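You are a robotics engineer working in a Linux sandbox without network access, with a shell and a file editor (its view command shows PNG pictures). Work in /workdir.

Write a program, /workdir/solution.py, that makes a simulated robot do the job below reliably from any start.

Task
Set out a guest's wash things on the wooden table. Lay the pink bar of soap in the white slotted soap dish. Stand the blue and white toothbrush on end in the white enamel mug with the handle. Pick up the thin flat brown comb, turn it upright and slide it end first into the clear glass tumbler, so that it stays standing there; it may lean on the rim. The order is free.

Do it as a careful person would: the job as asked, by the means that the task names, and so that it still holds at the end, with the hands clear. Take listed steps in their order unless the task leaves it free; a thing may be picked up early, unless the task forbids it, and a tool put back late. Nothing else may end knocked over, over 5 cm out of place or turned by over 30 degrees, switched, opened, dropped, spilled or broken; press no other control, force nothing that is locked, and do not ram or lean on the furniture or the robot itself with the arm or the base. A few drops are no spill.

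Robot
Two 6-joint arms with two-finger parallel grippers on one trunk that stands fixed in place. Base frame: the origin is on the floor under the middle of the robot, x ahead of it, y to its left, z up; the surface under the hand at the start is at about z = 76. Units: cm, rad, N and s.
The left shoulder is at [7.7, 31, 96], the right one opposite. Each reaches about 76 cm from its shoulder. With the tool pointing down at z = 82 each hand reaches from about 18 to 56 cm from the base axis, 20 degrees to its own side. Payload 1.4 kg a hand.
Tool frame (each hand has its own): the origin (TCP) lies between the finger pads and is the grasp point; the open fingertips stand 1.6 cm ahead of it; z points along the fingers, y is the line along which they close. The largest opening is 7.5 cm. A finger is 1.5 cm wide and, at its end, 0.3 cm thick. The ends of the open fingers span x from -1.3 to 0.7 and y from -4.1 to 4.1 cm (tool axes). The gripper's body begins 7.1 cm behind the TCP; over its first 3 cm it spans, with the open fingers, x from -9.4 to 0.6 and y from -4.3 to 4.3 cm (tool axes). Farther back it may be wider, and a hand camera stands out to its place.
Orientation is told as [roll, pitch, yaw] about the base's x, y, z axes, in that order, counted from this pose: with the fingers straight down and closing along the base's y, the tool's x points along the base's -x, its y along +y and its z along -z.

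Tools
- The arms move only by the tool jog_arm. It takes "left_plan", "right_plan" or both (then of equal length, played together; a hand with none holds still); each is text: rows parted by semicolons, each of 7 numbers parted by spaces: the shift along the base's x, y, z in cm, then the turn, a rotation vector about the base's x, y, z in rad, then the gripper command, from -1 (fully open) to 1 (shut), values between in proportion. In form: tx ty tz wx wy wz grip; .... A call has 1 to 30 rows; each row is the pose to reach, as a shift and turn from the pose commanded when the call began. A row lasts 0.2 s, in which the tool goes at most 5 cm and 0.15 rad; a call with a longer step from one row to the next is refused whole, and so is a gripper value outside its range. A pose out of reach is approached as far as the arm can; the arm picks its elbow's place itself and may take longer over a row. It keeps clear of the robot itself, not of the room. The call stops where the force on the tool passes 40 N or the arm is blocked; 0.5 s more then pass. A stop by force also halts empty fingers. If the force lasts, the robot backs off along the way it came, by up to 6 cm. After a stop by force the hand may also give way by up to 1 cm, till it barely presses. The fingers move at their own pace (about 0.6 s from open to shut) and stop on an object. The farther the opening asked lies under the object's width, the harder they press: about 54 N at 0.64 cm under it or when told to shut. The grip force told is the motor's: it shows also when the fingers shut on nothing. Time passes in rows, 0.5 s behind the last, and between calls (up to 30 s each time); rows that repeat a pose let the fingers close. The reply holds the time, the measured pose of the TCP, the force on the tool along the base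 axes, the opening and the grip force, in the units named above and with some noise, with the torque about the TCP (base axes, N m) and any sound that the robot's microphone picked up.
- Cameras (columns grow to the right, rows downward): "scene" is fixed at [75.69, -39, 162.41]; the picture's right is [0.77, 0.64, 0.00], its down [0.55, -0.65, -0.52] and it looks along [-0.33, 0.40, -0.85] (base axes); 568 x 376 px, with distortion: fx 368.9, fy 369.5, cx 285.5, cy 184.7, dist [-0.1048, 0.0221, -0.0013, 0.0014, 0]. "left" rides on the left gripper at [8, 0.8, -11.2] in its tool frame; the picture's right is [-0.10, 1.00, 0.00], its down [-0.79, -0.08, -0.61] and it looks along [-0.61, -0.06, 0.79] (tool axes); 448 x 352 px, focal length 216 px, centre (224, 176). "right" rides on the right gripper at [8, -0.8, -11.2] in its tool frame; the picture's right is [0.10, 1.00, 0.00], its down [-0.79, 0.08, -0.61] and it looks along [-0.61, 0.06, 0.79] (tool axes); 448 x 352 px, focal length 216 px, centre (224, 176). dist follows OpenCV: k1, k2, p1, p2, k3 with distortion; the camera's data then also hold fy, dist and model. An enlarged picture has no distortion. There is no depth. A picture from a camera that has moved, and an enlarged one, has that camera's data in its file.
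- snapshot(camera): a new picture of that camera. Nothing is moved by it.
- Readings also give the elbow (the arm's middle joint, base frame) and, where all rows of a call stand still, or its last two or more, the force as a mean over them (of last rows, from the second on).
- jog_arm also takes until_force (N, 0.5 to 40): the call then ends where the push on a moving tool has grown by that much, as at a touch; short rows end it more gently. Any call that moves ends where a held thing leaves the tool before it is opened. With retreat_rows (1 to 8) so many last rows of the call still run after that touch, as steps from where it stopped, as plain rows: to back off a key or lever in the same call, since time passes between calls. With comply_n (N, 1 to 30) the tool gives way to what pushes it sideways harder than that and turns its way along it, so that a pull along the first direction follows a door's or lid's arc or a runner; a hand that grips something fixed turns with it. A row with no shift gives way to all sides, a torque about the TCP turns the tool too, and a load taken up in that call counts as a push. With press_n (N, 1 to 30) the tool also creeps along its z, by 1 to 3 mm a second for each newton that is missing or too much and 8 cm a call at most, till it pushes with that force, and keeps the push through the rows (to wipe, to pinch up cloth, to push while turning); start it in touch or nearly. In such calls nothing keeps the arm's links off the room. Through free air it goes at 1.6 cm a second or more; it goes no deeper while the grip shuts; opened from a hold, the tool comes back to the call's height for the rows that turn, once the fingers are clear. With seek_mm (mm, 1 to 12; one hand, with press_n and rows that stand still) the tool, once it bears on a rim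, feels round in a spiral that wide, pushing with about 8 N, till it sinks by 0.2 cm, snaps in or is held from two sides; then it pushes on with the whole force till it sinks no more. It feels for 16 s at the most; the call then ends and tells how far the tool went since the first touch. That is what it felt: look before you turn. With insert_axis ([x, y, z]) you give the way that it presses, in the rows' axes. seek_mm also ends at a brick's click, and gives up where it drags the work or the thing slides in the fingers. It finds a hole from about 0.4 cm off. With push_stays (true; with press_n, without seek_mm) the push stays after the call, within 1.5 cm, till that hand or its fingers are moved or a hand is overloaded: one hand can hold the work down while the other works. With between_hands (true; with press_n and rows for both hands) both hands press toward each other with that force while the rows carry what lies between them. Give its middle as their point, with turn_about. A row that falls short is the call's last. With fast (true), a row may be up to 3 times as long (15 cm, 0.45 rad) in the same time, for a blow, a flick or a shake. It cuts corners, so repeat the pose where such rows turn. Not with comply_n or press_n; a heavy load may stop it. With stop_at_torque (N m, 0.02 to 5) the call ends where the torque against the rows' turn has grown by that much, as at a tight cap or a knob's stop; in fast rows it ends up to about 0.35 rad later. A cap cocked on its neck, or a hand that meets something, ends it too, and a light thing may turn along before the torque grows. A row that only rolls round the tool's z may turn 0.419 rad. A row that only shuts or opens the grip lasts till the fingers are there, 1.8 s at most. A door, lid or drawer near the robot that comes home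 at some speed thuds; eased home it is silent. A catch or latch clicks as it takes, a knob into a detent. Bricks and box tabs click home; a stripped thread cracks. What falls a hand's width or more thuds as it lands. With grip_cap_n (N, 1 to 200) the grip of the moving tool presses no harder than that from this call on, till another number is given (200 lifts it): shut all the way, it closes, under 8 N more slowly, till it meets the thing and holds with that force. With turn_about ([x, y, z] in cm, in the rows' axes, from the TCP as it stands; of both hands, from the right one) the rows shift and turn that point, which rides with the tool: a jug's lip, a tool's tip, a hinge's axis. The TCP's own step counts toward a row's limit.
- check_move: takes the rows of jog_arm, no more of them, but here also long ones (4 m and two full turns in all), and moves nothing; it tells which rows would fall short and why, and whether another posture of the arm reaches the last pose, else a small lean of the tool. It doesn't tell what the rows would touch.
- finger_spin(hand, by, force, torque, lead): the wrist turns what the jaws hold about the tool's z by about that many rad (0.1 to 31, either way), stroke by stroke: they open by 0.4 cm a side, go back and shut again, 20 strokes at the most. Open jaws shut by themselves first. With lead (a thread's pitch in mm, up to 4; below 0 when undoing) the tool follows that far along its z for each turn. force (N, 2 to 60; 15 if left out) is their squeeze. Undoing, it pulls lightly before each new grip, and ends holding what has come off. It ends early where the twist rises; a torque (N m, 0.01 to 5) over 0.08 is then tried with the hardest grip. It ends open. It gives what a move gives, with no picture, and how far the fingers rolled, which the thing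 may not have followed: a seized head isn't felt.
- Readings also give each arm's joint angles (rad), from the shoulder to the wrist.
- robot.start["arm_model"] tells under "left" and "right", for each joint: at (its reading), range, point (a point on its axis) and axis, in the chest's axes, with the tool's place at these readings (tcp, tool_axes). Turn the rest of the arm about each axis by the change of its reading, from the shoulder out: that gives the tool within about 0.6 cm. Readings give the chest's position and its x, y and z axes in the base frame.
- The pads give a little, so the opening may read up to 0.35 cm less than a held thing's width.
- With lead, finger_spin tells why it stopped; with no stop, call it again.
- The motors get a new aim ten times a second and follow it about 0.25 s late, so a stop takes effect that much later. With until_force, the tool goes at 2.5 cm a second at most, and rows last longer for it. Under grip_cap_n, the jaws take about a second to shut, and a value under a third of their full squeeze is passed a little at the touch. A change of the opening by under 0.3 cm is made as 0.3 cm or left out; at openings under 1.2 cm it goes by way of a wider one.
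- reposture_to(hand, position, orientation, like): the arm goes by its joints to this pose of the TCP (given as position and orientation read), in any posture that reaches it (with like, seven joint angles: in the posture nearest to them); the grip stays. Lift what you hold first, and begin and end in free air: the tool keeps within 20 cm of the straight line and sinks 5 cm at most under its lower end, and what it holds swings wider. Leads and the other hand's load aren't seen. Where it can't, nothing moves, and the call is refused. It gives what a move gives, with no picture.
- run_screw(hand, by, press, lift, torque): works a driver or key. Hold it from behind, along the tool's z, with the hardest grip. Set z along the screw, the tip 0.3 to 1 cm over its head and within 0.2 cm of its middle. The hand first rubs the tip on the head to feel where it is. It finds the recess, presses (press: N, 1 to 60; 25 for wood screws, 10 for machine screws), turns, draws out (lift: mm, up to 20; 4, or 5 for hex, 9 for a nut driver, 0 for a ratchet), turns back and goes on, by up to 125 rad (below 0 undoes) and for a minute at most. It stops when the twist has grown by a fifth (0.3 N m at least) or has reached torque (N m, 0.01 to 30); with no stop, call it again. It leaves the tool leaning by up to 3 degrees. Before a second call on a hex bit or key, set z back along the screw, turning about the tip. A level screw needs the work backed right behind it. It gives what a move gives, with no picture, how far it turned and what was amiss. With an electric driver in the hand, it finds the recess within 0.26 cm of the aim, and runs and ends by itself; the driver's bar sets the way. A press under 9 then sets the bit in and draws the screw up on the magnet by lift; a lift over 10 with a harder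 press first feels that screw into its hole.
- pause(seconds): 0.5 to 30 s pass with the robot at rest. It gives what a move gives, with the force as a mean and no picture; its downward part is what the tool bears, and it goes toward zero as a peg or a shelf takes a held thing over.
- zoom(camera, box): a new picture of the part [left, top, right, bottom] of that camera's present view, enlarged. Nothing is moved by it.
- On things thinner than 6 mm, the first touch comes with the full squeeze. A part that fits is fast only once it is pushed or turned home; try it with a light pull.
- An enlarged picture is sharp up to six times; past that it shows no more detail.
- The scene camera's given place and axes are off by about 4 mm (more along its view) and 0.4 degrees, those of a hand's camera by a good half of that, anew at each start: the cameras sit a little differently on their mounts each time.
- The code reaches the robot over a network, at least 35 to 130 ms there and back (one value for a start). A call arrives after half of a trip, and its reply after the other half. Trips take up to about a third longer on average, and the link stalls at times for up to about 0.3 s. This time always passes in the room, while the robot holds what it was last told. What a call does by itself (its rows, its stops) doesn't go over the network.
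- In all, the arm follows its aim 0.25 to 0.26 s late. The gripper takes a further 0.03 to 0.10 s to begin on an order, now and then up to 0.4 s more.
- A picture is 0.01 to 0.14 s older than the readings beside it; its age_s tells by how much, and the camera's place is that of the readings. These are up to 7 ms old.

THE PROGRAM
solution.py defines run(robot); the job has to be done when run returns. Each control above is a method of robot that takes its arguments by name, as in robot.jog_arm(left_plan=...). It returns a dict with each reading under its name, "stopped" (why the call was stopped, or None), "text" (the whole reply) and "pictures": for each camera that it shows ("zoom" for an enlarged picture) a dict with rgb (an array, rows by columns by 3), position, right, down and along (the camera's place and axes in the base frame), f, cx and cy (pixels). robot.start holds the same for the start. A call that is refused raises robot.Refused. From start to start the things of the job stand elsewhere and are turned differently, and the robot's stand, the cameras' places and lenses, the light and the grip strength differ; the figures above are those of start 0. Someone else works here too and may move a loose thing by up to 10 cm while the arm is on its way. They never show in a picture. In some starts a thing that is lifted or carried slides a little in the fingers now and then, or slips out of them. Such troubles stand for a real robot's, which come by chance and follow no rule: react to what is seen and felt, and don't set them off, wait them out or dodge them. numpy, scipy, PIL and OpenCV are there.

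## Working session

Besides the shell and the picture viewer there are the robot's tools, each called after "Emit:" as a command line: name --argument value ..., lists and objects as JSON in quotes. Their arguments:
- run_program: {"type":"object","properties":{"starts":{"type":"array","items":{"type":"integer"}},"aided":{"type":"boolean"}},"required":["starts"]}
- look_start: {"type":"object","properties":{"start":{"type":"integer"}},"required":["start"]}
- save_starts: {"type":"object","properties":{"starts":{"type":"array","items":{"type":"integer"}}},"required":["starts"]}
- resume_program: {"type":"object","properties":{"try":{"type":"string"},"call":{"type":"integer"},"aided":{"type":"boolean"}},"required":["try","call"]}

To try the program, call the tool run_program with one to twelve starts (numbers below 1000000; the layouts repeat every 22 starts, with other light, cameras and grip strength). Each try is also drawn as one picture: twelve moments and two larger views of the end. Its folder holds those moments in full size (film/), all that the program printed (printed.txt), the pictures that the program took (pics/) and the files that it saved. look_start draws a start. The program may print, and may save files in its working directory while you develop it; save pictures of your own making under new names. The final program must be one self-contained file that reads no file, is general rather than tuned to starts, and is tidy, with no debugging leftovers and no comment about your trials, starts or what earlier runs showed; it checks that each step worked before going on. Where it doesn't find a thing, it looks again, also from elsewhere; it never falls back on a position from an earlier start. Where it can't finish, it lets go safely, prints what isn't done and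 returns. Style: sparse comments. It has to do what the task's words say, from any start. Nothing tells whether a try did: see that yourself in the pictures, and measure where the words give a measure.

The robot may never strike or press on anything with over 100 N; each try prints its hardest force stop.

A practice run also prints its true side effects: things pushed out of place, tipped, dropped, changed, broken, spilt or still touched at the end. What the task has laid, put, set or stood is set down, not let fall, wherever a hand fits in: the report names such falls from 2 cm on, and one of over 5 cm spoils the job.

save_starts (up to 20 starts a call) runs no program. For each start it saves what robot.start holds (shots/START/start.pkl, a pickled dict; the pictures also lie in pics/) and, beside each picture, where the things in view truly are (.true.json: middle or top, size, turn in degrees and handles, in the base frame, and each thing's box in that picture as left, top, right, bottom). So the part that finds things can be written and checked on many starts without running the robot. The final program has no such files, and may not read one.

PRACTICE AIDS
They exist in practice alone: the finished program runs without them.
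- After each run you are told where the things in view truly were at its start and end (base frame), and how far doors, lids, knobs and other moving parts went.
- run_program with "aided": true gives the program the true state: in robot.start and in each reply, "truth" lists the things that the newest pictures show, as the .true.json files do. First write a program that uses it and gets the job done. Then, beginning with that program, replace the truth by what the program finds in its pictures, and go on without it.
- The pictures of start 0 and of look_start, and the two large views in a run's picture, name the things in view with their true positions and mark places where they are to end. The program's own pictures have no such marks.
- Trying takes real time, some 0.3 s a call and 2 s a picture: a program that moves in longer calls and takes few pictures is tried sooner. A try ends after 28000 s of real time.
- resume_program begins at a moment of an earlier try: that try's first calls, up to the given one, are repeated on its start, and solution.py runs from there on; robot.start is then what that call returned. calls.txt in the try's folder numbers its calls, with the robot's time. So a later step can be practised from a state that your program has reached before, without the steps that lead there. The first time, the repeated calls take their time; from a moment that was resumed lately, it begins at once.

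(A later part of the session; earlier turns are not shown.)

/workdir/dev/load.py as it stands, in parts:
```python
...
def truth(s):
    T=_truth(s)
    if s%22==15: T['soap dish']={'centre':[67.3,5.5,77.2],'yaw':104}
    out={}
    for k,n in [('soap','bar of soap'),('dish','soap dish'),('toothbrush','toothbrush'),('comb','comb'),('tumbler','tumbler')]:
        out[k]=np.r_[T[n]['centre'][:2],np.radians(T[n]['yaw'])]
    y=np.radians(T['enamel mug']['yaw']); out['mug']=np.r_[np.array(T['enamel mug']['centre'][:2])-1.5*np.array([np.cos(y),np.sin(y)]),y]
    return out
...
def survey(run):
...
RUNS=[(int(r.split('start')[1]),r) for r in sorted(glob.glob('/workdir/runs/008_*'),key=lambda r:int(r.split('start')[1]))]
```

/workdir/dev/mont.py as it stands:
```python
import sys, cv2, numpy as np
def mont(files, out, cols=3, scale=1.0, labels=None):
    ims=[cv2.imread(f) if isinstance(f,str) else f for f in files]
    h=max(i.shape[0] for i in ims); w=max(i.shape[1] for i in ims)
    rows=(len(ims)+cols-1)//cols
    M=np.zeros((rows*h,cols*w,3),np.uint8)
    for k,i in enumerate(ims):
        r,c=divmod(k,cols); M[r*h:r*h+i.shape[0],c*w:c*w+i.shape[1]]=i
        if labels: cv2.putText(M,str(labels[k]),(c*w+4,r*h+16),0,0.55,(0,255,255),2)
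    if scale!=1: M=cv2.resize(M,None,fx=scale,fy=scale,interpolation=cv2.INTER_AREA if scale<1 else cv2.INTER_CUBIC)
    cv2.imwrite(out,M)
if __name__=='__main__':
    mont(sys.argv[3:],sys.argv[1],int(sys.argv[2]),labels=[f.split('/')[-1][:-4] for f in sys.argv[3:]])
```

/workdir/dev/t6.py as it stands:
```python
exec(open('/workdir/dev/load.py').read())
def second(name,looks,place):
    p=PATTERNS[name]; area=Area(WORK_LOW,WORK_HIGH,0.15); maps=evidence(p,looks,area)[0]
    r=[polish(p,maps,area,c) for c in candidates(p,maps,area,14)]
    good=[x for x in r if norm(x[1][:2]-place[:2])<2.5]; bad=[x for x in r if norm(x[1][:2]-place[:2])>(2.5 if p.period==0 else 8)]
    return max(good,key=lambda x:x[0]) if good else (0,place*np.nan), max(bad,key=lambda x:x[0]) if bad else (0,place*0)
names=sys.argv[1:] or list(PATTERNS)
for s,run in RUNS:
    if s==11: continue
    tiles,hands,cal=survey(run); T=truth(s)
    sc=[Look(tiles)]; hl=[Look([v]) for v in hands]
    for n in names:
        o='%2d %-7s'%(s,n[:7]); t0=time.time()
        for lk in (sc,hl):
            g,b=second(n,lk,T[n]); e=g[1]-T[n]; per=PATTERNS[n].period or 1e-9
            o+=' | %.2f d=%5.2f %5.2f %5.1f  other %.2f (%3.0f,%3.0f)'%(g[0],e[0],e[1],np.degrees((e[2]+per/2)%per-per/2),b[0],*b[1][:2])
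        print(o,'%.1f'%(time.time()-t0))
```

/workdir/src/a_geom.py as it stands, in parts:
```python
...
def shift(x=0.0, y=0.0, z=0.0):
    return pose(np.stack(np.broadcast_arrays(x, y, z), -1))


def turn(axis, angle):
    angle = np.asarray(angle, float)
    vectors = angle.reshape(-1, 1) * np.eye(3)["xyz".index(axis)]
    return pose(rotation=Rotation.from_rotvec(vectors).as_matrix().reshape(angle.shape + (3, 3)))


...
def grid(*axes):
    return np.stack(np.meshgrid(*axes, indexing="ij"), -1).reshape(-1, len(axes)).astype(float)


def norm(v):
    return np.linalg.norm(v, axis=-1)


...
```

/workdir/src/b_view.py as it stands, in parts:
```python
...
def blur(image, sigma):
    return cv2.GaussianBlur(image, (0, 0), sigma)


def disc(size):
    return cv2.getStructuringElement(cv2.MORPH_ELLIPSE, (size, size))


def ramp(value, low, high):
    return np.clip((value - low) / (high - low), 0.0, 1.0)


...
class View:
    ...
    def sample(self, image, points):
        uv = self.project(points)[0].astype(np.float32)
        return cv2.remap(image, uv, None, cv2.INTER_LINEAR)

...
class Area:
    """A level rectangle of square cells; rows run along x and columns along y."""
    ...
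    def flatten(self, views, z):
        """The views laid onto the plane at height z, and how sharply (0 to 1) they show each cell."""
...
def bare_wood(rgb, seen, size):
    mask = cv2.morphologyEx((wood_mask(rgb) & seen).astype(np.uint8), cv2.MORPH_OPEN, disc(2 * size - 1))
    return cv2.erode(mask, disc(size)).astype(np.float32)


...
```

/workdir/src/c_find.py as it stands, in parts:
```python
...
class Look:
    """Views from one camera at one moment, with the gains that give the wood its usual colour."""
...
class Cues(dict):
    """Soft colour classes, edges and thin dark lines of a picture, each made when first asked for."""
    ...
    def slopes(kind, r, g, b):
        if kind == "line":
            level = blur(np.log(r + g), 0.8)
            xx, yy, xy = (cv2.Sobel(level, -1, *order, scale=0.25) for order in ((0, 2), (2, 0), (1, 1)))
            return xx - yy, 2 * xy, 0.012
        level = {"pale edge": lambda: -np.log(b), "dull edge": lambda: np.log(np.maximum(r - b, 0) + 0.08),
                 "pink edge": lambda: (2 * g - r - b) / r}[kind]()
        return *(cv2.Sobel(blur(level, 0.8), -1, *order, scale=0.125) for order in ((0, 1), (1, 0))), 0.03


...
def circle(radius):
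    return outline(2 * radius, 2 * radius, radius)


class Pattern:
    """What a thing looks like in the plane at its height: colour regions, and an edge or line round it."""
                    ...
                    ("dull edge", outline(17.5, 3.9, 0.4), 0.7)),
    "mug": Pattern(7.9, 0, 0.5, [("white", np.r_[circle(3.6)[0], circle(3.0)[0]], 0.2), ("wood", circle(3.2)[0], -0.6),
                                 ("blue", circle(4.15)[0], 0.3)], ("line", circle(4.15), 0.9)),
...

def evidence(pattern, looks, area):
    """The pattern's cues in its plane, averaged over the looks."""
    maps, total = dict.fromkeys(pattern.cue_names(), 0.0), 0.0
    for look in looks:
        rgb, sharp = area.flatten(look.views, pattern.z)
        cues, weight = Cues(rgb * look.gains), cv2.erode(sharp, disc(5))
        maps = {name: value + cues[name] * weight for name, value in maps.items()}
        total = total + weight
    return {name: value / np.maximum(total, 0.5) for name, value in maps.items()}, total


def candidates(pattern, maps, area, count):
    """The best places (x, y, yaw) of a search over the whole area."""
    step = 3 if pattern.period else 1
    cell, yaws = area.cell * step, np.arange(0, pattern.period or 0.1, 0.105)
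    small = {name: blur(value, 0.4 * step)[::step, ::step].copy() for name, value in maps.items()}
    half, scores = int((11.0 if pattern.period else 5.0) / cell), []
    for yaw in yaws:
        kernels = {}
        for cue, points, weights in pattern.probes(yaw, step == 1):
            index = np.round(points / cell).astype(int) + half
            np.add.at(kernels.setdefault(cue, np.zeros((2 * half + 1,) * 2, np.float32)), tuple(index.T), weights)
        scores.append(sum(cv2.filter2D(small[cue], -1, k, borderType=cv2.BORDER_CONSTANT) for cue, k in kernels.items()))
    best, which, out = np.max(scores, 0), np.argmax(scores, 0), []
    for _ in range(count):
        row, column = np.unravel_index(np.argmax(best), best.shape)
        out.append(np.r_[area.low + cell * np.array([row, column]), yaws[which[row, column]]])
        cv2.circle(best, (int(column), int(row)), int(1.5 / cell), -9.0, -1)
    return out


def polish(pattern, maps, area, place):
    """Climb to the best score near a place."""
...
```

View /workdir/dev/m.png

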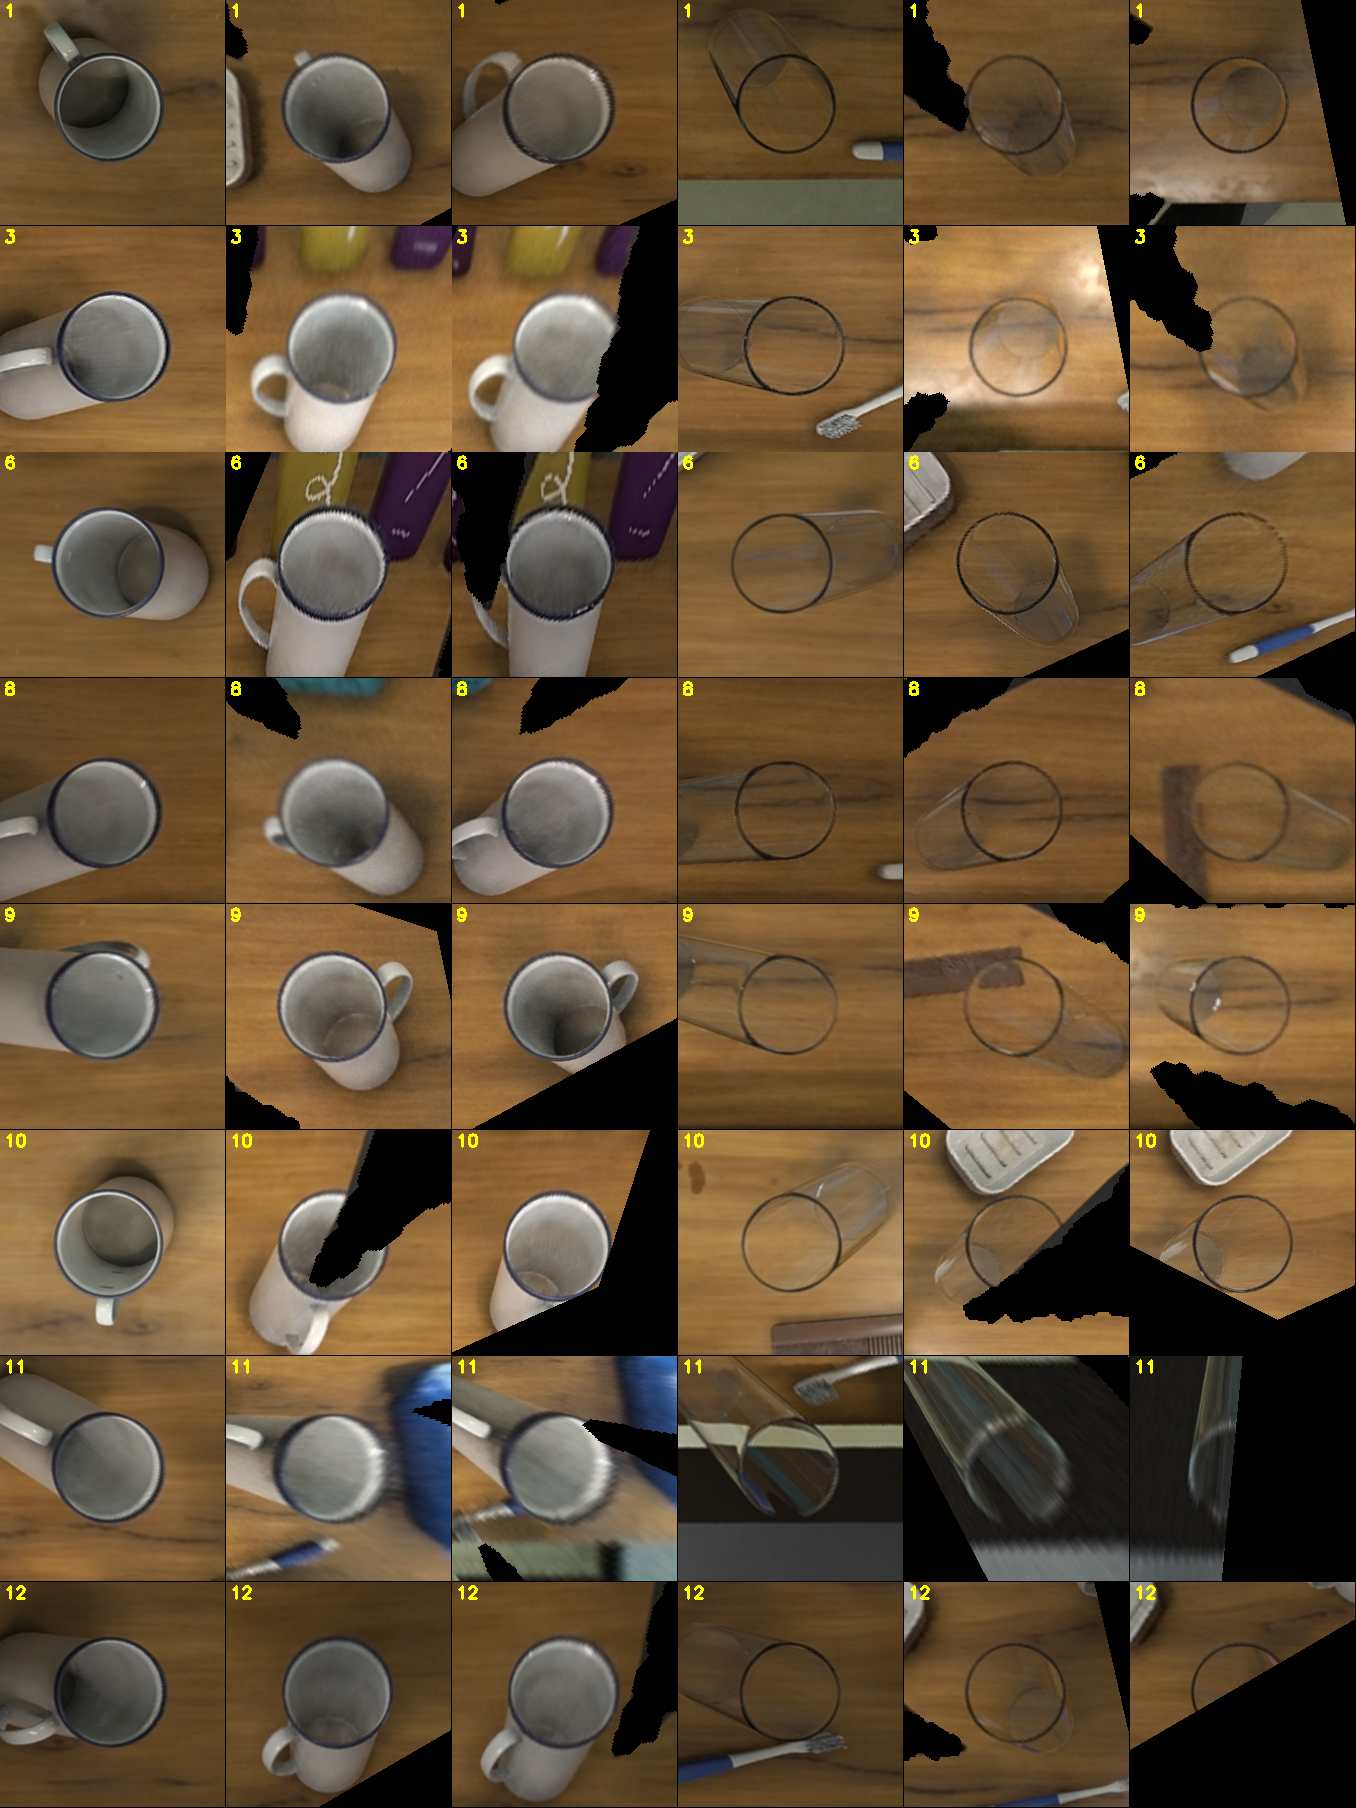

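```bash
cd /workdir && cat > dev/t8.py <<'EOF'
exec(open('/workdir/dev/load.py').read())
for n,z in (('mug',7.9),('tumbler',9.1)):
  for kind in ('line','pale edge') if n=='mug' else ('line',):
    print(n,kind)
    for s,run in RUNS[:9]:
        tiles,hands,cal=survey(run); T=truth(s); o=''
        for looks in ([Look(tiles)],[Look([v]) for v in hands]):
            area=Area(T[n][:2]-9,T[n][:2]+9,0.15); res=[]
            for r in np.arange(3.6,4.45,0.1):
                p=Pattern(z,0,0,[],(kind,circle(r),1.0)); maps=evidence(p,looks,area)[0]
                res.append(max(polish(p,maps,area,c)[0] for c in candidates(p,maps,area,2)))
            o+=str(np.array(res))
        print(s,o)
EOF
python dev/t8.py
```

```text
mug line
1 [0.61 0.59 0.41 0.36 0.4  0.23 0.66 0.9  0.71][0.25 0.22 0.24 0.26 0.23 0.22 0.54 0.75 0.53]
3 [0.41 0.34 0.39 0.44 0.41 0.28 0.6  0.93 0.87][0.33 0.33 0.23 0.28 0.31 0.3  0.58 0.8  0.78]
6 [0.39 0.5  0.59 0.52 0.44 0.37 0.4  0.81 0.87][0.26 0.43 0.49 0.38 0.24 0.23 0.36 0.84 0.9 ]
8 [0.3  0.41 0.49 0.41 0.24 0.18 0.78 0.94 0.88][0.28 0.26 0.27 0.28 0.26 0.21 0.53 0.75 0.66]
9 [0.34 0.5  0.53 0.43 0.18 0.17 0.71 0.92 0.84][0.21 0.21 0.21 0.23 0.22 0.19 0.63 0.82 0.62]
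10 [0.67 0.62 0.48 0.38 0.35 0.26 0.53 0.88 0.73][0.26 0.27 0.24 0.22 0.25 0.36 0.74 0.82 0.58]
/workdir/runs/008_start11 7 FAIL
11 [0.3  0.3  0.41 0.41 0.32 0.26 0.62 0.92 0.88][0.36 0.27 0.15 0.14 0.15 0.22 0.5  0.65 0.64]
12 [0.49 0.32 0.34 0.38 0.37 0.31 0.48 0.9  0.89][0.24 0.22 0.27 0.28 0.26 0.23 0.47 0.83 0.87]
15 [0.63 0.66 0.61 0.33 0.36 0.31 0.35 0.84 0.87][0.31 0.31 0.28 0.26 0.27 0.26 0.53 0.84 0.88]
mug pale edge
1 [0.25 0.24 0.24 0.24 0.41 0.76 0.81 0.77 0.74][0.3  0.29 0.31 0.37 0.57 0.65 0.62 0.46 0.43]
3 [0.47 0.46 0.46 0.45 0.54 0.65 0.66 0.6  0.53][0.37 0.36 0.36 0.39 0.51 0.58 0.58 0.54 0.52]
6 [0.53 0.47 0.37 0.35 0.37 0.47 0.57 0.53 0.46][0.39 0.42 0.42 0.49 0.74 0.83 0.84 0.79 0.59]
8 [0.42 0.44 0.43 0.65 0.82 0.86 0.85 0.77 0.74][0.38 0.38 0.39 0.41 0.43 0.53 0.52 0.45 0.39]
9 [0.35 0.36 0.38 0.54 0.79 0.85 0.83 0.7  0.66][0.27 0.28 0.3  0.33 0.54 0.65 0.64 0.55 0.44]
10 [0.24 0.24 0.26 0.25 0.33 0.74 0.82 0.77 0.67][0.38 0.37 0.37 0.45 0.59 0.64 0.62 0.55 0.58]
/workdir/runs/008_start11 7 FAIL
11 [0.38 0.43 0.45 0.46 0.7  0.82 0.83 0.74 0.6 ][0.32 0.35 0.46 0.59 0.65 0.67 0.66 0.62 0.52]
12 [0.4  0.38 0.4  0.4  0.39 0.57 0.62 0.59 0.41][0.36 0.37 0.39 0.42 0.61 0.7  0.72 0.7  0.66]
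15 [0.51 0.28 0.28 0.27 0.26 0.6  0.8  0.76 0.67][0.37 0.37 0.39 0.45 0.51 0.62 0.64 0.58 0.44]
tumbler line
1 [0.24 0.51 0.86 0.85 0.29 0.22 0.22 0.22 0.19][0.17 0.38 0.66 0.69 0.27 0.15 0.14 0.13 0.13]
3 [0.26 0.22 0.63 0.88 0.69 0.2  0.21 0.24 0.22][0.21 0.3  0.56 0.59 0.42 0.16 0.13 0.14 0.15]
6 [0.26 0.21 0.6  0.89 0.74 0.24 0.2  0.18 0.16][0.16 0.13 0.39 0.78 0.76 0.31 0.12 0.11 0.13]
8 [0.24 0.24 0.59 0.79 0.6  0.19 0.2  0.21 0.22][0.16 0.17 0.55 0.74 0.65 0.24 0.22 0.21 0.19]
9 [0.22 0.3  0.72 0.81 0.57 0.21 0.18 0.23 0.24][0.14 0.32 0.71 0.8  0.53 0.12 0.12 0.14 0.13]
10 [0.22 0.44 0.85 0.85 0.48 0.22 0.22 0.18 0.18][0.17 0.25 0.66 0.71 0.41 0.14 0.14 0.16 0.2 ]
/workdir/runs/008_start11 7 FAIL
11 [0.41 0.34 0.39 0.35 0.37 0.53 0.45 0.33 0.29][0.15 0.15 0.14 0.15 0.15 0.17 0.17 0.18 0.21]
12 [0.23 0.2  0.66 0.88 0.75 0.22 0.23 0.22 0.2 ][0.19 0.17 0.69 0.84 0.71 0.19 0.16 0.15 0.15]
15 [0.29 0.27 0.54 0.65 0.62 0.36 0.38 0.32 0.33][0.24 0.21 0.46 0.68 0.58 0.23 0.17 0.17 0.16]
```

```bash
cd /workdir && python - <<'EOF'
import re
s=open('src/c_find.py').read()
s=s.replace('''            return xx - yy, 2 * xy, 0.012
''','''            darker = 2 * ramp(blur(r + g, 5), 0.45, 0.75) - 1  # a rim is lighter than a black ground
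            return (xx - yy) * darker, 2 * xy * darker, 0.012
''')
a=s.index('    "mug": Pattern'); b=s.index('}\n\n\ndef evidence')
s=s[:a]+'''    "mug": Pattern(7.9, 0, 0.62, [("white", circle(3.7)[0], 0.2), ("wood", circle(3.4)[0], -0.4),
                                  ("blue", np.r_[circle(3.2)[0], circle(5.4)[0]], -0.6)], ("line", circle(4.33), 1.0)),
    "tumbler": Pattern(9.1, 0, 0.42, [("white", circle(3.2)[0], -0.6), ("blue", circle(3.2)[0], -0.5)],
                       ("line", circle(3.89), 1.0)),
'''+s[b:]
open('src/c_find.py','w').write(s)
EOF
sed -i 's/    if s==11: continue//' dev/t6.py; python dev/t6.py mug tumbler; cat dev/kin.py | head -40; cat shots/0/*.true.json | head -60; ls shots/0
```

```text
import numpy as np
from scipy.spatial.transform import Rotation as Rot
SIDE={'left':1.0,'right':-1.0}
LO=np.array([-2.583,-1.536,0.035,-1.536,0.035,-2.059]); HI=np.array([3.019,2.059,3.054,1.536,3.107,2.059])
L1,L2,BEND,L3=26.4,np.hypot(24.5,6),np.arctan2(6,24.5),7.4
OFF=np.array([4.4,0,16.63])
def ik(h,p,R):
    s=SIDE[h]
    W=p-R@OFF-np.array([6,30*s,96])
    a=np.arctan2(W[...,1],W[...,0]); c,n=np.cos(a),np.sin(a)
    z=R[...,:,2]; y=R[...,:,1]; x=R[...,:,0]
    zr=z[...,0]*c+z[...,1]*n; zt=-z[...,0]*n+z[...,1]*c
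    pit=np.arctan2(-z[...,2],zr); b=np.arcsin(np.clip(zt,-1,1))
    r=np.hypot(W[...,0],W[...,1])-2-L3*np.cos(pit); v=W[...,2]+L3*np.sin(pit)
    d=np.hypot(r,v)
    e=np.arccos(np.clip((d*d-L1*L1-L2*L2)/(2*L1*L2),-1,1))
    q2=np.arctan2(r,v)-np.arctan2(L2*np.sin(e),L1+L2*np.cos(e))
    q3=e+BEND; q4=pit-q2-(q3-np.pi/2)
    x0=np.stack([-np.sin(pit)*c,-np.sin(pit)*n,-np.cos(pit)],-1)
    roll=np.arctan2(-(x0*y).sum(-1),(x0*x).sum(-1))
    q=np.stack([-s*a,q2,q3,q4,np.pi/2+s*b,-s*roll],-1)
    return q,L1+L2-d
def truth(s):
    import json
    T={}
    for k in (s%22,s%22+22):
        for c in ['scene','left','right']:
            try: L=json.load(open(f'/workdir/shots/{k}/pics/000_{c}.true.json'))['things']
            except FileNotFoundError: continue
            for t in L:
                if 'centre' in t or t['name']=='mug': T[t['name']]=t
    return T
pics
start.pklTraceback (most recent call last):
  File "/workdir/dev/t6.py", line 15, in <module>
    g,b=second(n,lk,T[n]); e=g[1]-T[n]; per=PATTERNS[n].period or 1e-9
        ~~~~~~^^^^^^^^^^^
  File "/workdir/dev/t6.py", line 4, in second
    r=[polish(p,maps,area,c) for c in candidates(p,maps,area,14)]
                                      ~~~~~~~~~~^^^^^^^^^^^^^^^^
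  File "<string>", line 527, in candidates
IndexError: index 69 is out of bounds for axis 0 with size 67
cat: 'shots/0/*.true.json': No such file or directory
```

```bash
cd /workdir && sed -i 's/11.0 if pattern.period else 5.0/11.0 if pattern.period else 6.0/' src/c_find.py; python dev/t6.py mug tumbler; python -c "
import json;print(json.dumps(json.load(open('shots/0/pics/000_scene.true.json')))[:2500])"; cat runs/008_start11/printed.txt | head; cat runs/008_start11/calls.txt | head -8
```

```text
 1 mug     | 1.04 d= 0.40  0.23   0.0  other 0.56 ( 57, 10) | 0.89 d= 0.30  0.23   0.0  other 0.29 ( 84, 31) 0.7
 1 tumbler | 0.82 d= 0.61  0.30   0.0  other 0.44 ( 37, 21) | 0.68 d= 0.59  0.19   0.0  other 0.24 ( 45, 37) 0.6
 3 mug     | 1.11 d=-0.63 -0.05  -0.0  other 0.56 ( 56,  1) | 1.00 d=-0.59 -0.20  -0.0  other 0.36 ( 80, 33) 0.6
 3 tumbler | 0.87 d=-0.59 -0.31  -0.0  other 0.30 ( 74, 17) | 0.59 d=-0.61 -0.35  -0.0  other 0.20 ( 22, 10) 0.6
 6 mug     | 1.00 d= 0.13  0.32  -0.0  other 0.47 ( 64,  5) | 1.06 d= 0.09  0.39  -0.0  other 0.33 ( 85, 32) 0.7
 6 tumbler | 0.88 d= 0.01  0.61  -0.0  other 0.30 ( 58, 22) | 0.75 d= 0.09  0.65  -0.0  other 0.22 ( 46, 39) 0.6
 8 mug     | 1.14 d=-1.81  0.55   0.0  other 0.45 ( 48,  7) | 0.94 d=-1.75  0.38   0.0  other 0.33 ( 79, 33) 0.6
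 8 tumbler | 0.77 d=-1.66  0.39   0.0  other 0.37 ( 74, 50) | 0.74 d=-1.70  0.39   0.0  other 0.20 ( 42, 46) 0.6
 9 mug     | 1.11 d= 0.87  0.73   0.0  other 0.44 ( 51,  2) | 0.98 d= 0.78  0.51   0.0  other 0.30 ( 81, 31) 0.7
 9 tumbler | 0.81 d= 0.81  0.20   0.0  other 0.31 ( 52, 35) | 0.79 d= 0.75  0.16   0.0  other 0.23 ( 44, 38) 0.6
10 mug     | 1.04 d=-0.09  0.27  -0.0  other 0.47 ( 59, -2) | 0.99 d=-0.25  0.47  -0.0  other 0.33 ( 81, 33) 0.7
10 tumbler | 0.86 d=-0.11 -0.10   0.0  other 0.32 ( 82, 35) | 0.73 d=-0.15 -0.10   0.0  other 0.22 ( 37, 39) 0.6
/workdir/runs/008_start11 7 FAIL
11 mug     | 1.09 d= 0.02  0.30   0.0  other 0.45 ( 50, 16) | 0.80 d=-0.02  0.37   0.0  other 0.18 ( 25,-10) 0.6
11 tumbler | 0.00 d=  nan   nan   nan  other 0.36 ( 45, 29) | 0.14 d=-0.66 -0.44   0.0  other 0.17 ( 44,  8) 0.5
12 mug     | 1.07 d= 0.16  0.13  -0.0  other 0.70 ( 58, 13) | 1.05 d= 0.16  0.00  -0.0  other 0.27 ( 85, 31) 0.7
12 tumbler | 0.87 d= 0.09  0.04  -0.0  other 0.26 ( 23, 28) | 0.83 d= 0.11  0.00  -0.0  other 0.28 ( 45, 38) 0.6
15 mug     | 1.04 d= 0.23  0.19   0.0  other 0.54 ( 69,  7) | 1.05 d= 0.20  0.15   0.0  other 0.27 ( 26,-34) 0.6
15 tumbler | 0.55 d= 0.10  0.14   0.0  other 0.37 ( 50, 21) | 0.64 d= 0.06  0.01   0.0  other 0.20 ( 56, 47) 0.5
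16 mug     | 1.02 d=-0.01  0.00  -0.0  other 0.55 ( 55,  5) | 0.98 d=-0.05 -0.03  -0.0  other 0.38 ( 81, 26) 0.6
16 tumbler | 0.38 d=-0.33 -0.06   0.0  other 0.34 ( 35, 18) | 0.55 d=-0.31 -0.14   0.0  other 0.25 ( 27, 19) 0.5
17 mug     | 1.08 d= 0.11 -0.19   0.0  other 0.58 ( 69, 11) | 0.97 d= 0.17 -0.34   0.0  other 0.26 ( 60, 51) 0.6
17 tumbler | 0.72 d= 0.11 -0.25  -0.0  other 0.31 ( 24, 41) | 0.69 d= 0.15 -0.29  -0.0  other 0.20 ( 52, 37) 0.5
19 mug     | 1.07 d=-0.14  0.16   0.0  other 0.50 ( 53, -8) | 1.03 d=-0.19  0.14   0.0  other 0.28 ( 48,-13) 0.6
19 tumbler | 0.82 d=-0.06  0.56   0.0  other 0.27 ( 80, 19) | 0.70 d= 0.01  0.45   0.0  other 0.27 ( 46, 38) 0.5
{"time_s": 0.0, "things": [{"name": "bar of soap", "centre": [58.4, 22.8, 77.5], "size": [8.7, 5.7, 3.0], "yaw": -79.0, "tilt": 0, "foot_top_z": [76.0, 79.0], "box": [366, 149, 392, 178]}, {"name": "soap dish", "top": [61.2, 0.7, 77.0], "size": [9.1, 5.6], "yaw": -6.0}, {"name": "toothbrush", "centre": [39.5, -26.6, 76.8], "size": [19.0, 1.5, 1.7], "yaw": -84.0, "tilt": 0, "foot_top_z": [76.0, 77.7], "handles": [[39.1, -22.8, 76.4]], "box": [178, 221, 230, 284]}, {"name": "mug", "top": [58.5, -27.4, 76.4], "size": [5.7, 5.7], "yaw": -179.0}, {"name": "comb", "centre": [34.1, 13.7, 76.2], "size": [17.5, 4.0, 0.4], "yaw": 7.0, "tilt": 0, "foot_top_z": [76.0, 76.4], "box": [264, 124, 320, 159]}, {"name": "tumbler", "centre": [35.6, -2.4, 80.6], "size": [8.0, 7.8, 9.2], "yaw": -108.0, "tilt": 0, "foot_top_z": [76.0, 85.2], "box": [241, 149, 273, 191]}, {"name": "enamel mug", "centre": [57.0, -27.4, 80.0], "size": [11.8, 8.6, 8.0], "yaw": -179.0, "tilt": 0, "foot_top_z": [76.0, 84.0], "handles": [[51.3, -27.5, 81.1]], "box": [232, 276, 278, 322]}, {"name": "wipes pack flap", "centre": [42.7, -50.3, 79.7], "handles":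 [[42.1, -46.8, 79.7]], "moves": "turns", "axis": [0.99, 0.17, 0.0], "pivot": [43.2, -53.2, 79.7], "now": -0.0, "shut_open": [0.0, 176.0], "box": [112, 310, 159, 355]}, {"name": "nail brush", "centre": [53.0, 54.0, 77.7], "size": [9.5, 3.6, 3.4], "yaw": -15.0, "tilt": 0, "foot_top_z": [76.0, 79.4], "box": [403, 80, 431, 105]}, {"name": "sponge", "centre": [55.0, 42.0, 77.6], "corners": [[59.9, 44.2, 76.3], [51.1, 45.7, 76.3], [50.1, 39.8, 77.7], [58.9, 38.3, 78.9]], "top_z": 79.2, "box": [385, 101, 422, 135]}, {"name": "wipes pack", "centre": [42.7, -50.4, 77.8], "size": [27.3, 12.8, 3.6], "yaw": -170.0, "tilt": 0, "foot_top_z": [76.0, 79.6], "box": [73, 278, 203, 389]}, {"name": "wet wipe", "centre": [42.8, -50.8, 78.3], "corners": [[52.4, -53.4, 78.2], [50.8, -44.2, 78.3], [33.0, -47.2, 78.3], [34.6, -56.5, 78.2]], "top_z": 78.4, "own_corners": [[50.8, -44.2, 78.3], [33.0, -47.2, 78.3], [33.7, -50.9, 78.4], [51.4, -47.9, 78.4]], "lies_open": 0.66, "box": [119, 317, 151, 347]}, {"name": "soap dish", "centre": [61.2, 0.7, 77.2], "size": [12.5, 9.0, 2.4], "yaw": -6.0, "tilt": 0, "foot_top_z": [76.0, 78.4], "box": [316, 200, 368, 248]}]}
1 0.8 s jog_arm
2 1.6 s jog_arm
3 2.5 s jog_arm
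4 3.3 s jog_arm
5 3.5 s snapshot
6 3.6 s zoom
7 3.8 s zoom
8 3.9 s zoom
```

```bash
cd /workdir && cat > src/d_world.py <<'EOF'

# ---------------------------------------------------------------- obstacles

SIZES = {"soap": SOAP, "dish": DISH, "toothbrush": np.array([BRUSH_LENGTH, 1.5, 1.2]), "comb": COMB,
         "mug": np.array([8.8, 8.8, 8.0]), "tumbler": np.array([8.0, 8.0, 9.2])}
HOMES = {"soap": "dish", "toothbrush": "mug", "comb": "tumbler"}
FLOORS = {"dish": 1.0, "mug": 0.4, "tumbler": 1.2}
BALLS = {"soap": (grid([-2.5, 0, 2.5], [-1.1, 1.1], [0]), 1.8),
         "toothbrush": (grid(np.linspace(-8.8, 8.8, 12), [0], [0]), 0.8),
         "comb": (grid(np.linspace(-8.1, 8.1, 10), [-1.3, 1.3], [0]), 0.8)}
MUG_HANDLE = 7.5
PLATFORM = shift(2.0, 0.0, 82.7), np.array([28.2, 86.6, 6.2])
MAST = shift(0.0, 0.0, 120.0), np.array([7.0, 7.0, 80.0])


def resting(name, place):
    """Pose of the middle of a thing that rests on the table at (x, y, yaw)."""
    return shift(place[0], place[1], TABLE + SIZES[name][2] / 2) @ turn("z", place[2])


def box_distance(points, where, size):
    d = np.abs((points - where[:3, 3]) @ where[:3, :3]) - size / 2
    return norm(np.maximum(d, 0)) + np.minimum(d.max(-1), 0)


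def cylinder_distance(points, where, radius, height):
    d = np.stack([norm(points[..., :2] - where[:2, 3]) - radius, points[..., 2] - TABLE - height], -1)
    return norm(np.maximum(d, 0)) + np.minimum(d.max(-1), 0)


class World:
    """The six things of the job as simple solids, and all else on the table as a distance field."""

    def __init__(self):
        self.things, self.area = {}, Area(WORK_LOW, WORK_HIGH, 1.0)
        ahead = self.area.points(0)[..., 0]
        self.set_clutter(np.select([ahead > 68, ahead > 14], [22.0, 9.5]))

    def set_clutter(self, heights):
        self.heights = heights
        solid = np.arange(48) < heights[..., None]
        solid[0, 0, 0] = True
        self.field = ndimage.distance_transform_edt(~solid) - 0.7

    def carve(self, views):
        """Space is free wherever a camera sees bare wood through it."""
        levels = np.arange(0.0, 27.0, 1.5)
        points = np.concatenate([self.area.points(TABLE + z) for z in levels])
        free = np.any([view.sample(bare_wood(view.rgb, view.clear > 0, 3), points) > 0.9 for view in views], 0)
        free = free.reshape((len(levels),) + self.area.shape)
        free[-1] = True
        labels = ndimage.label(ndimage.binary_opening(free[0], disc(5)))[0]
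        wood = np.argwhere(labels == np.argmax(np.bincount(labels.ravel())[1:]) + 1)[:, ::-1]
        top = np.zeros(self.area.shape, np.uint8)
        cv2.fillConvexPoly(top, cv2.convexHull(np.r_[wood, wood + [0, 30]].astype(np.int32)), 1)
        self.top = top > 0
        heights = levels[np.argmax(free, 0)] * self.top
        for name in self.things:
            heights[self.distance_to(name, self.area.points(TABLE + 0.5)) < 2.5] = 0
        self.set_clutter(ndimage.grey_opening(heights, 3))

    def distance_to(self, name, points):
        where, size = self.things[name], SIZES[name]
        if name == "mug":
            return np.minimum(cylinder_distance(points, where, size[0] / 2, size[2]),
                              cylinder_distance(points, where, MUG_HANDLE, size[2] - 0.9))
        if name == "tumbler":
            return cylinder_distance(points, where, size[0] / 2, size[2])
        return box_distance(points, where, size)

    def distance(self, points, skip=()):
        index = np.moveaxis(points - [*self.area.low, TABLE + 0.5], -1, 0)
        out = ndimage.map_coordinates(self.field, index, order=1, mode="nearest")
        out = np.hypot(np.maximum(out, 0), np.maximum(-index[0], 0)) + np.minimum(out, 0)
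        for name in self.things.keys() - set(skip):
            out = np.minimum(out, self.distance_to(name, points))
        return out if "table" in skip else np.minimum(out, points[..., 2] - TABLE)

EOF
cat > dev/t9.py <<'EOF'
exec(open('/workdir/dev/load.py').read())
ims=[];lab=[]
for s,run in RUNS:
    tiles,hands,cal=survey(run); T=truth(s); W=World()
    for n in T: W.things[n]=resting(n,T[n])
    t0=time.time(); W.carve(tiles+hands); print(time.time()-t0)
    area=Area(WORK_LOW,WORK_HIGH,1/3); im=area.flatten(tiles,76)[0][...,::-1].astype(np.uint8).copy()
    H=cv2.resize(W.heights,im.shape[1::-1],interpolation=cv2.INTER_NEAREST)
    col=cv2.applyColorMap((H*9).astype(np.uint8),cv2.COLORMAP_JET); im[H>0]=(0.4*im+0.6*col)[H>0]
    top=cv2.resize(W.top.astype(np.uint8),im.shape[1::-1],interpolation=cv2.INTER_NEAREST)
    im[top==0]//=3
    ims.append(im[::-1,::-1].copy()); lab.append(s)
mont(ims,'dev/m.png',4,1.0,lab)
EOF
python dev/t9.py | tail -3
```

```text
0.13508224487304688
0.1272432804107666
0.12554311752319336
```

View /workdir/dev/m.png

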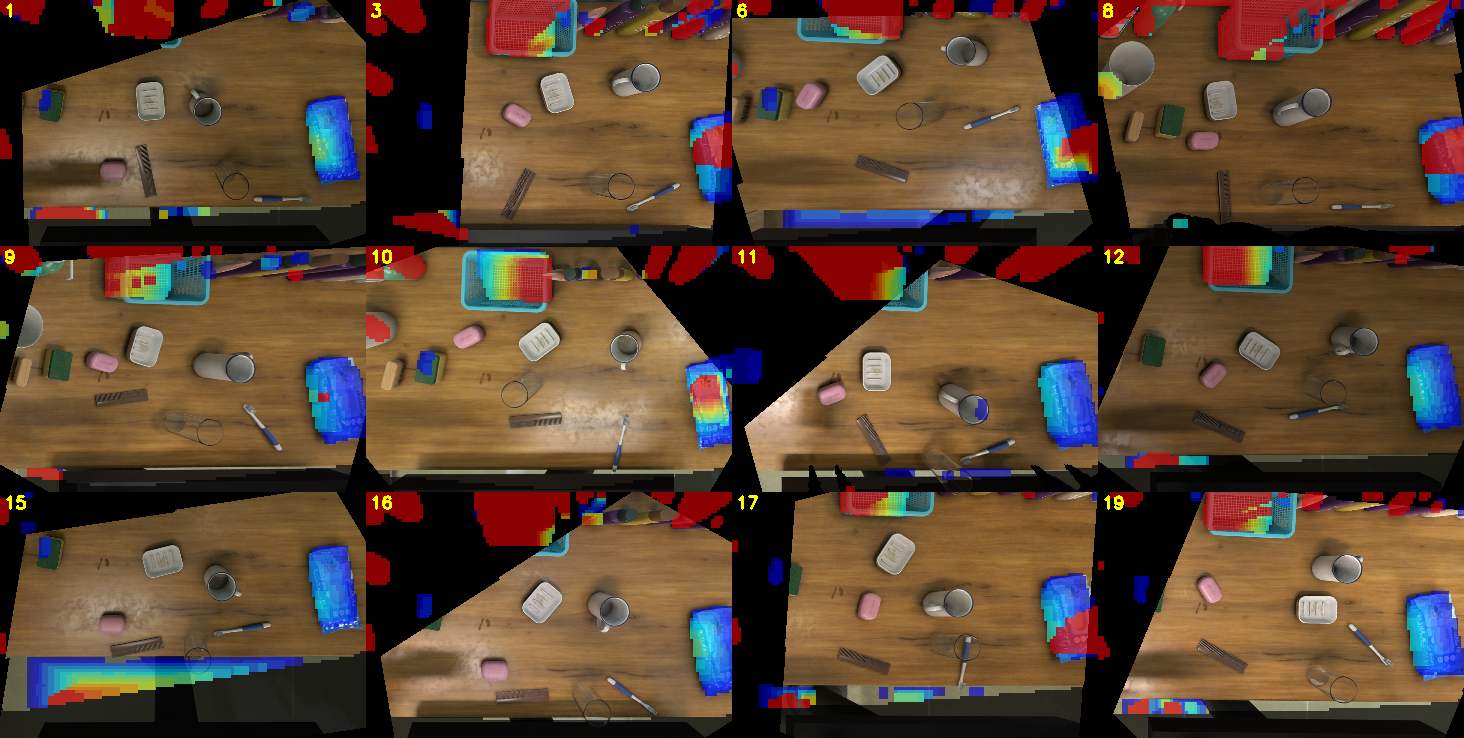

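```bash
cd /workdir && python - <<'EOF'
s=open('src/d_world.py').read()
a=s.index('    def carve'); b=s.index('    def distance_to')
s=s[:a]+'''    def carve(self, looks):
        """Space is free wherever a camera sees bare wood through it."""
        levels = np.arange(0.0, 27.0, 1.5)
        points = np.concatenate([self.area.points(TABLE + z) for z in levels])
        free = np.zeros(points.shape[:2], bool)
        for look in looks:
            for view in look.views:
                wood = (Cues(view.rgb * look.gains)["wood"] > 0.6) * view.clear
                free |= view.sample(cv2.erode(cv2.morphologyEx(wood, cv2.MORPH_CLOSE, disc(3)), disc(5)), points) > 0.9
        free = free.reshape((len(levels),) + self.area.shape)
        free[-1] = True
        labels = ndimage.label(ndimage.binary_opening(free[0], disc(7)))[0]
        wood = np.argwhere(labels == np.argmax(np.bincount(labels.ravel())[1:]) + 1)[:, ::-1]
        top = np.zeros(self.area.shape, np.uint8)
        cv2.fillConvexPoly(top, cv2.convexHull(np.r_[wood, wood + [0, 30]].astype(np.int32)), 1)
        self.top = top > 0
        heights = levels[np.argmax(free, 0)] * ndimage.binary_erosion(top, iterations=2, border_value=1)
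        for name in self.things:
            heights[self.distance_to(name, self.area.points(TABLE + 0.5)) < 2.5] = 0
        heights = ndimage.grey_dilation(ndimage.grey_opening(heights, 3), 3)
        self.set_clutter(np.where(heights > 0, np.maximum(heights, 4.0), 0.0))

'''+s[b:]
open('src/d_world.py','w').write(s)
EOF
sed -i 's/W.carve(tiles+hands)/W.carve([Look(tiles)]+[Look([v]) for v in hands])/' dev/t9.py; python dev/t9.py | tail -3
```

```text
0.1848452091217041
0.1846144199371338
0.19094443321228027
```

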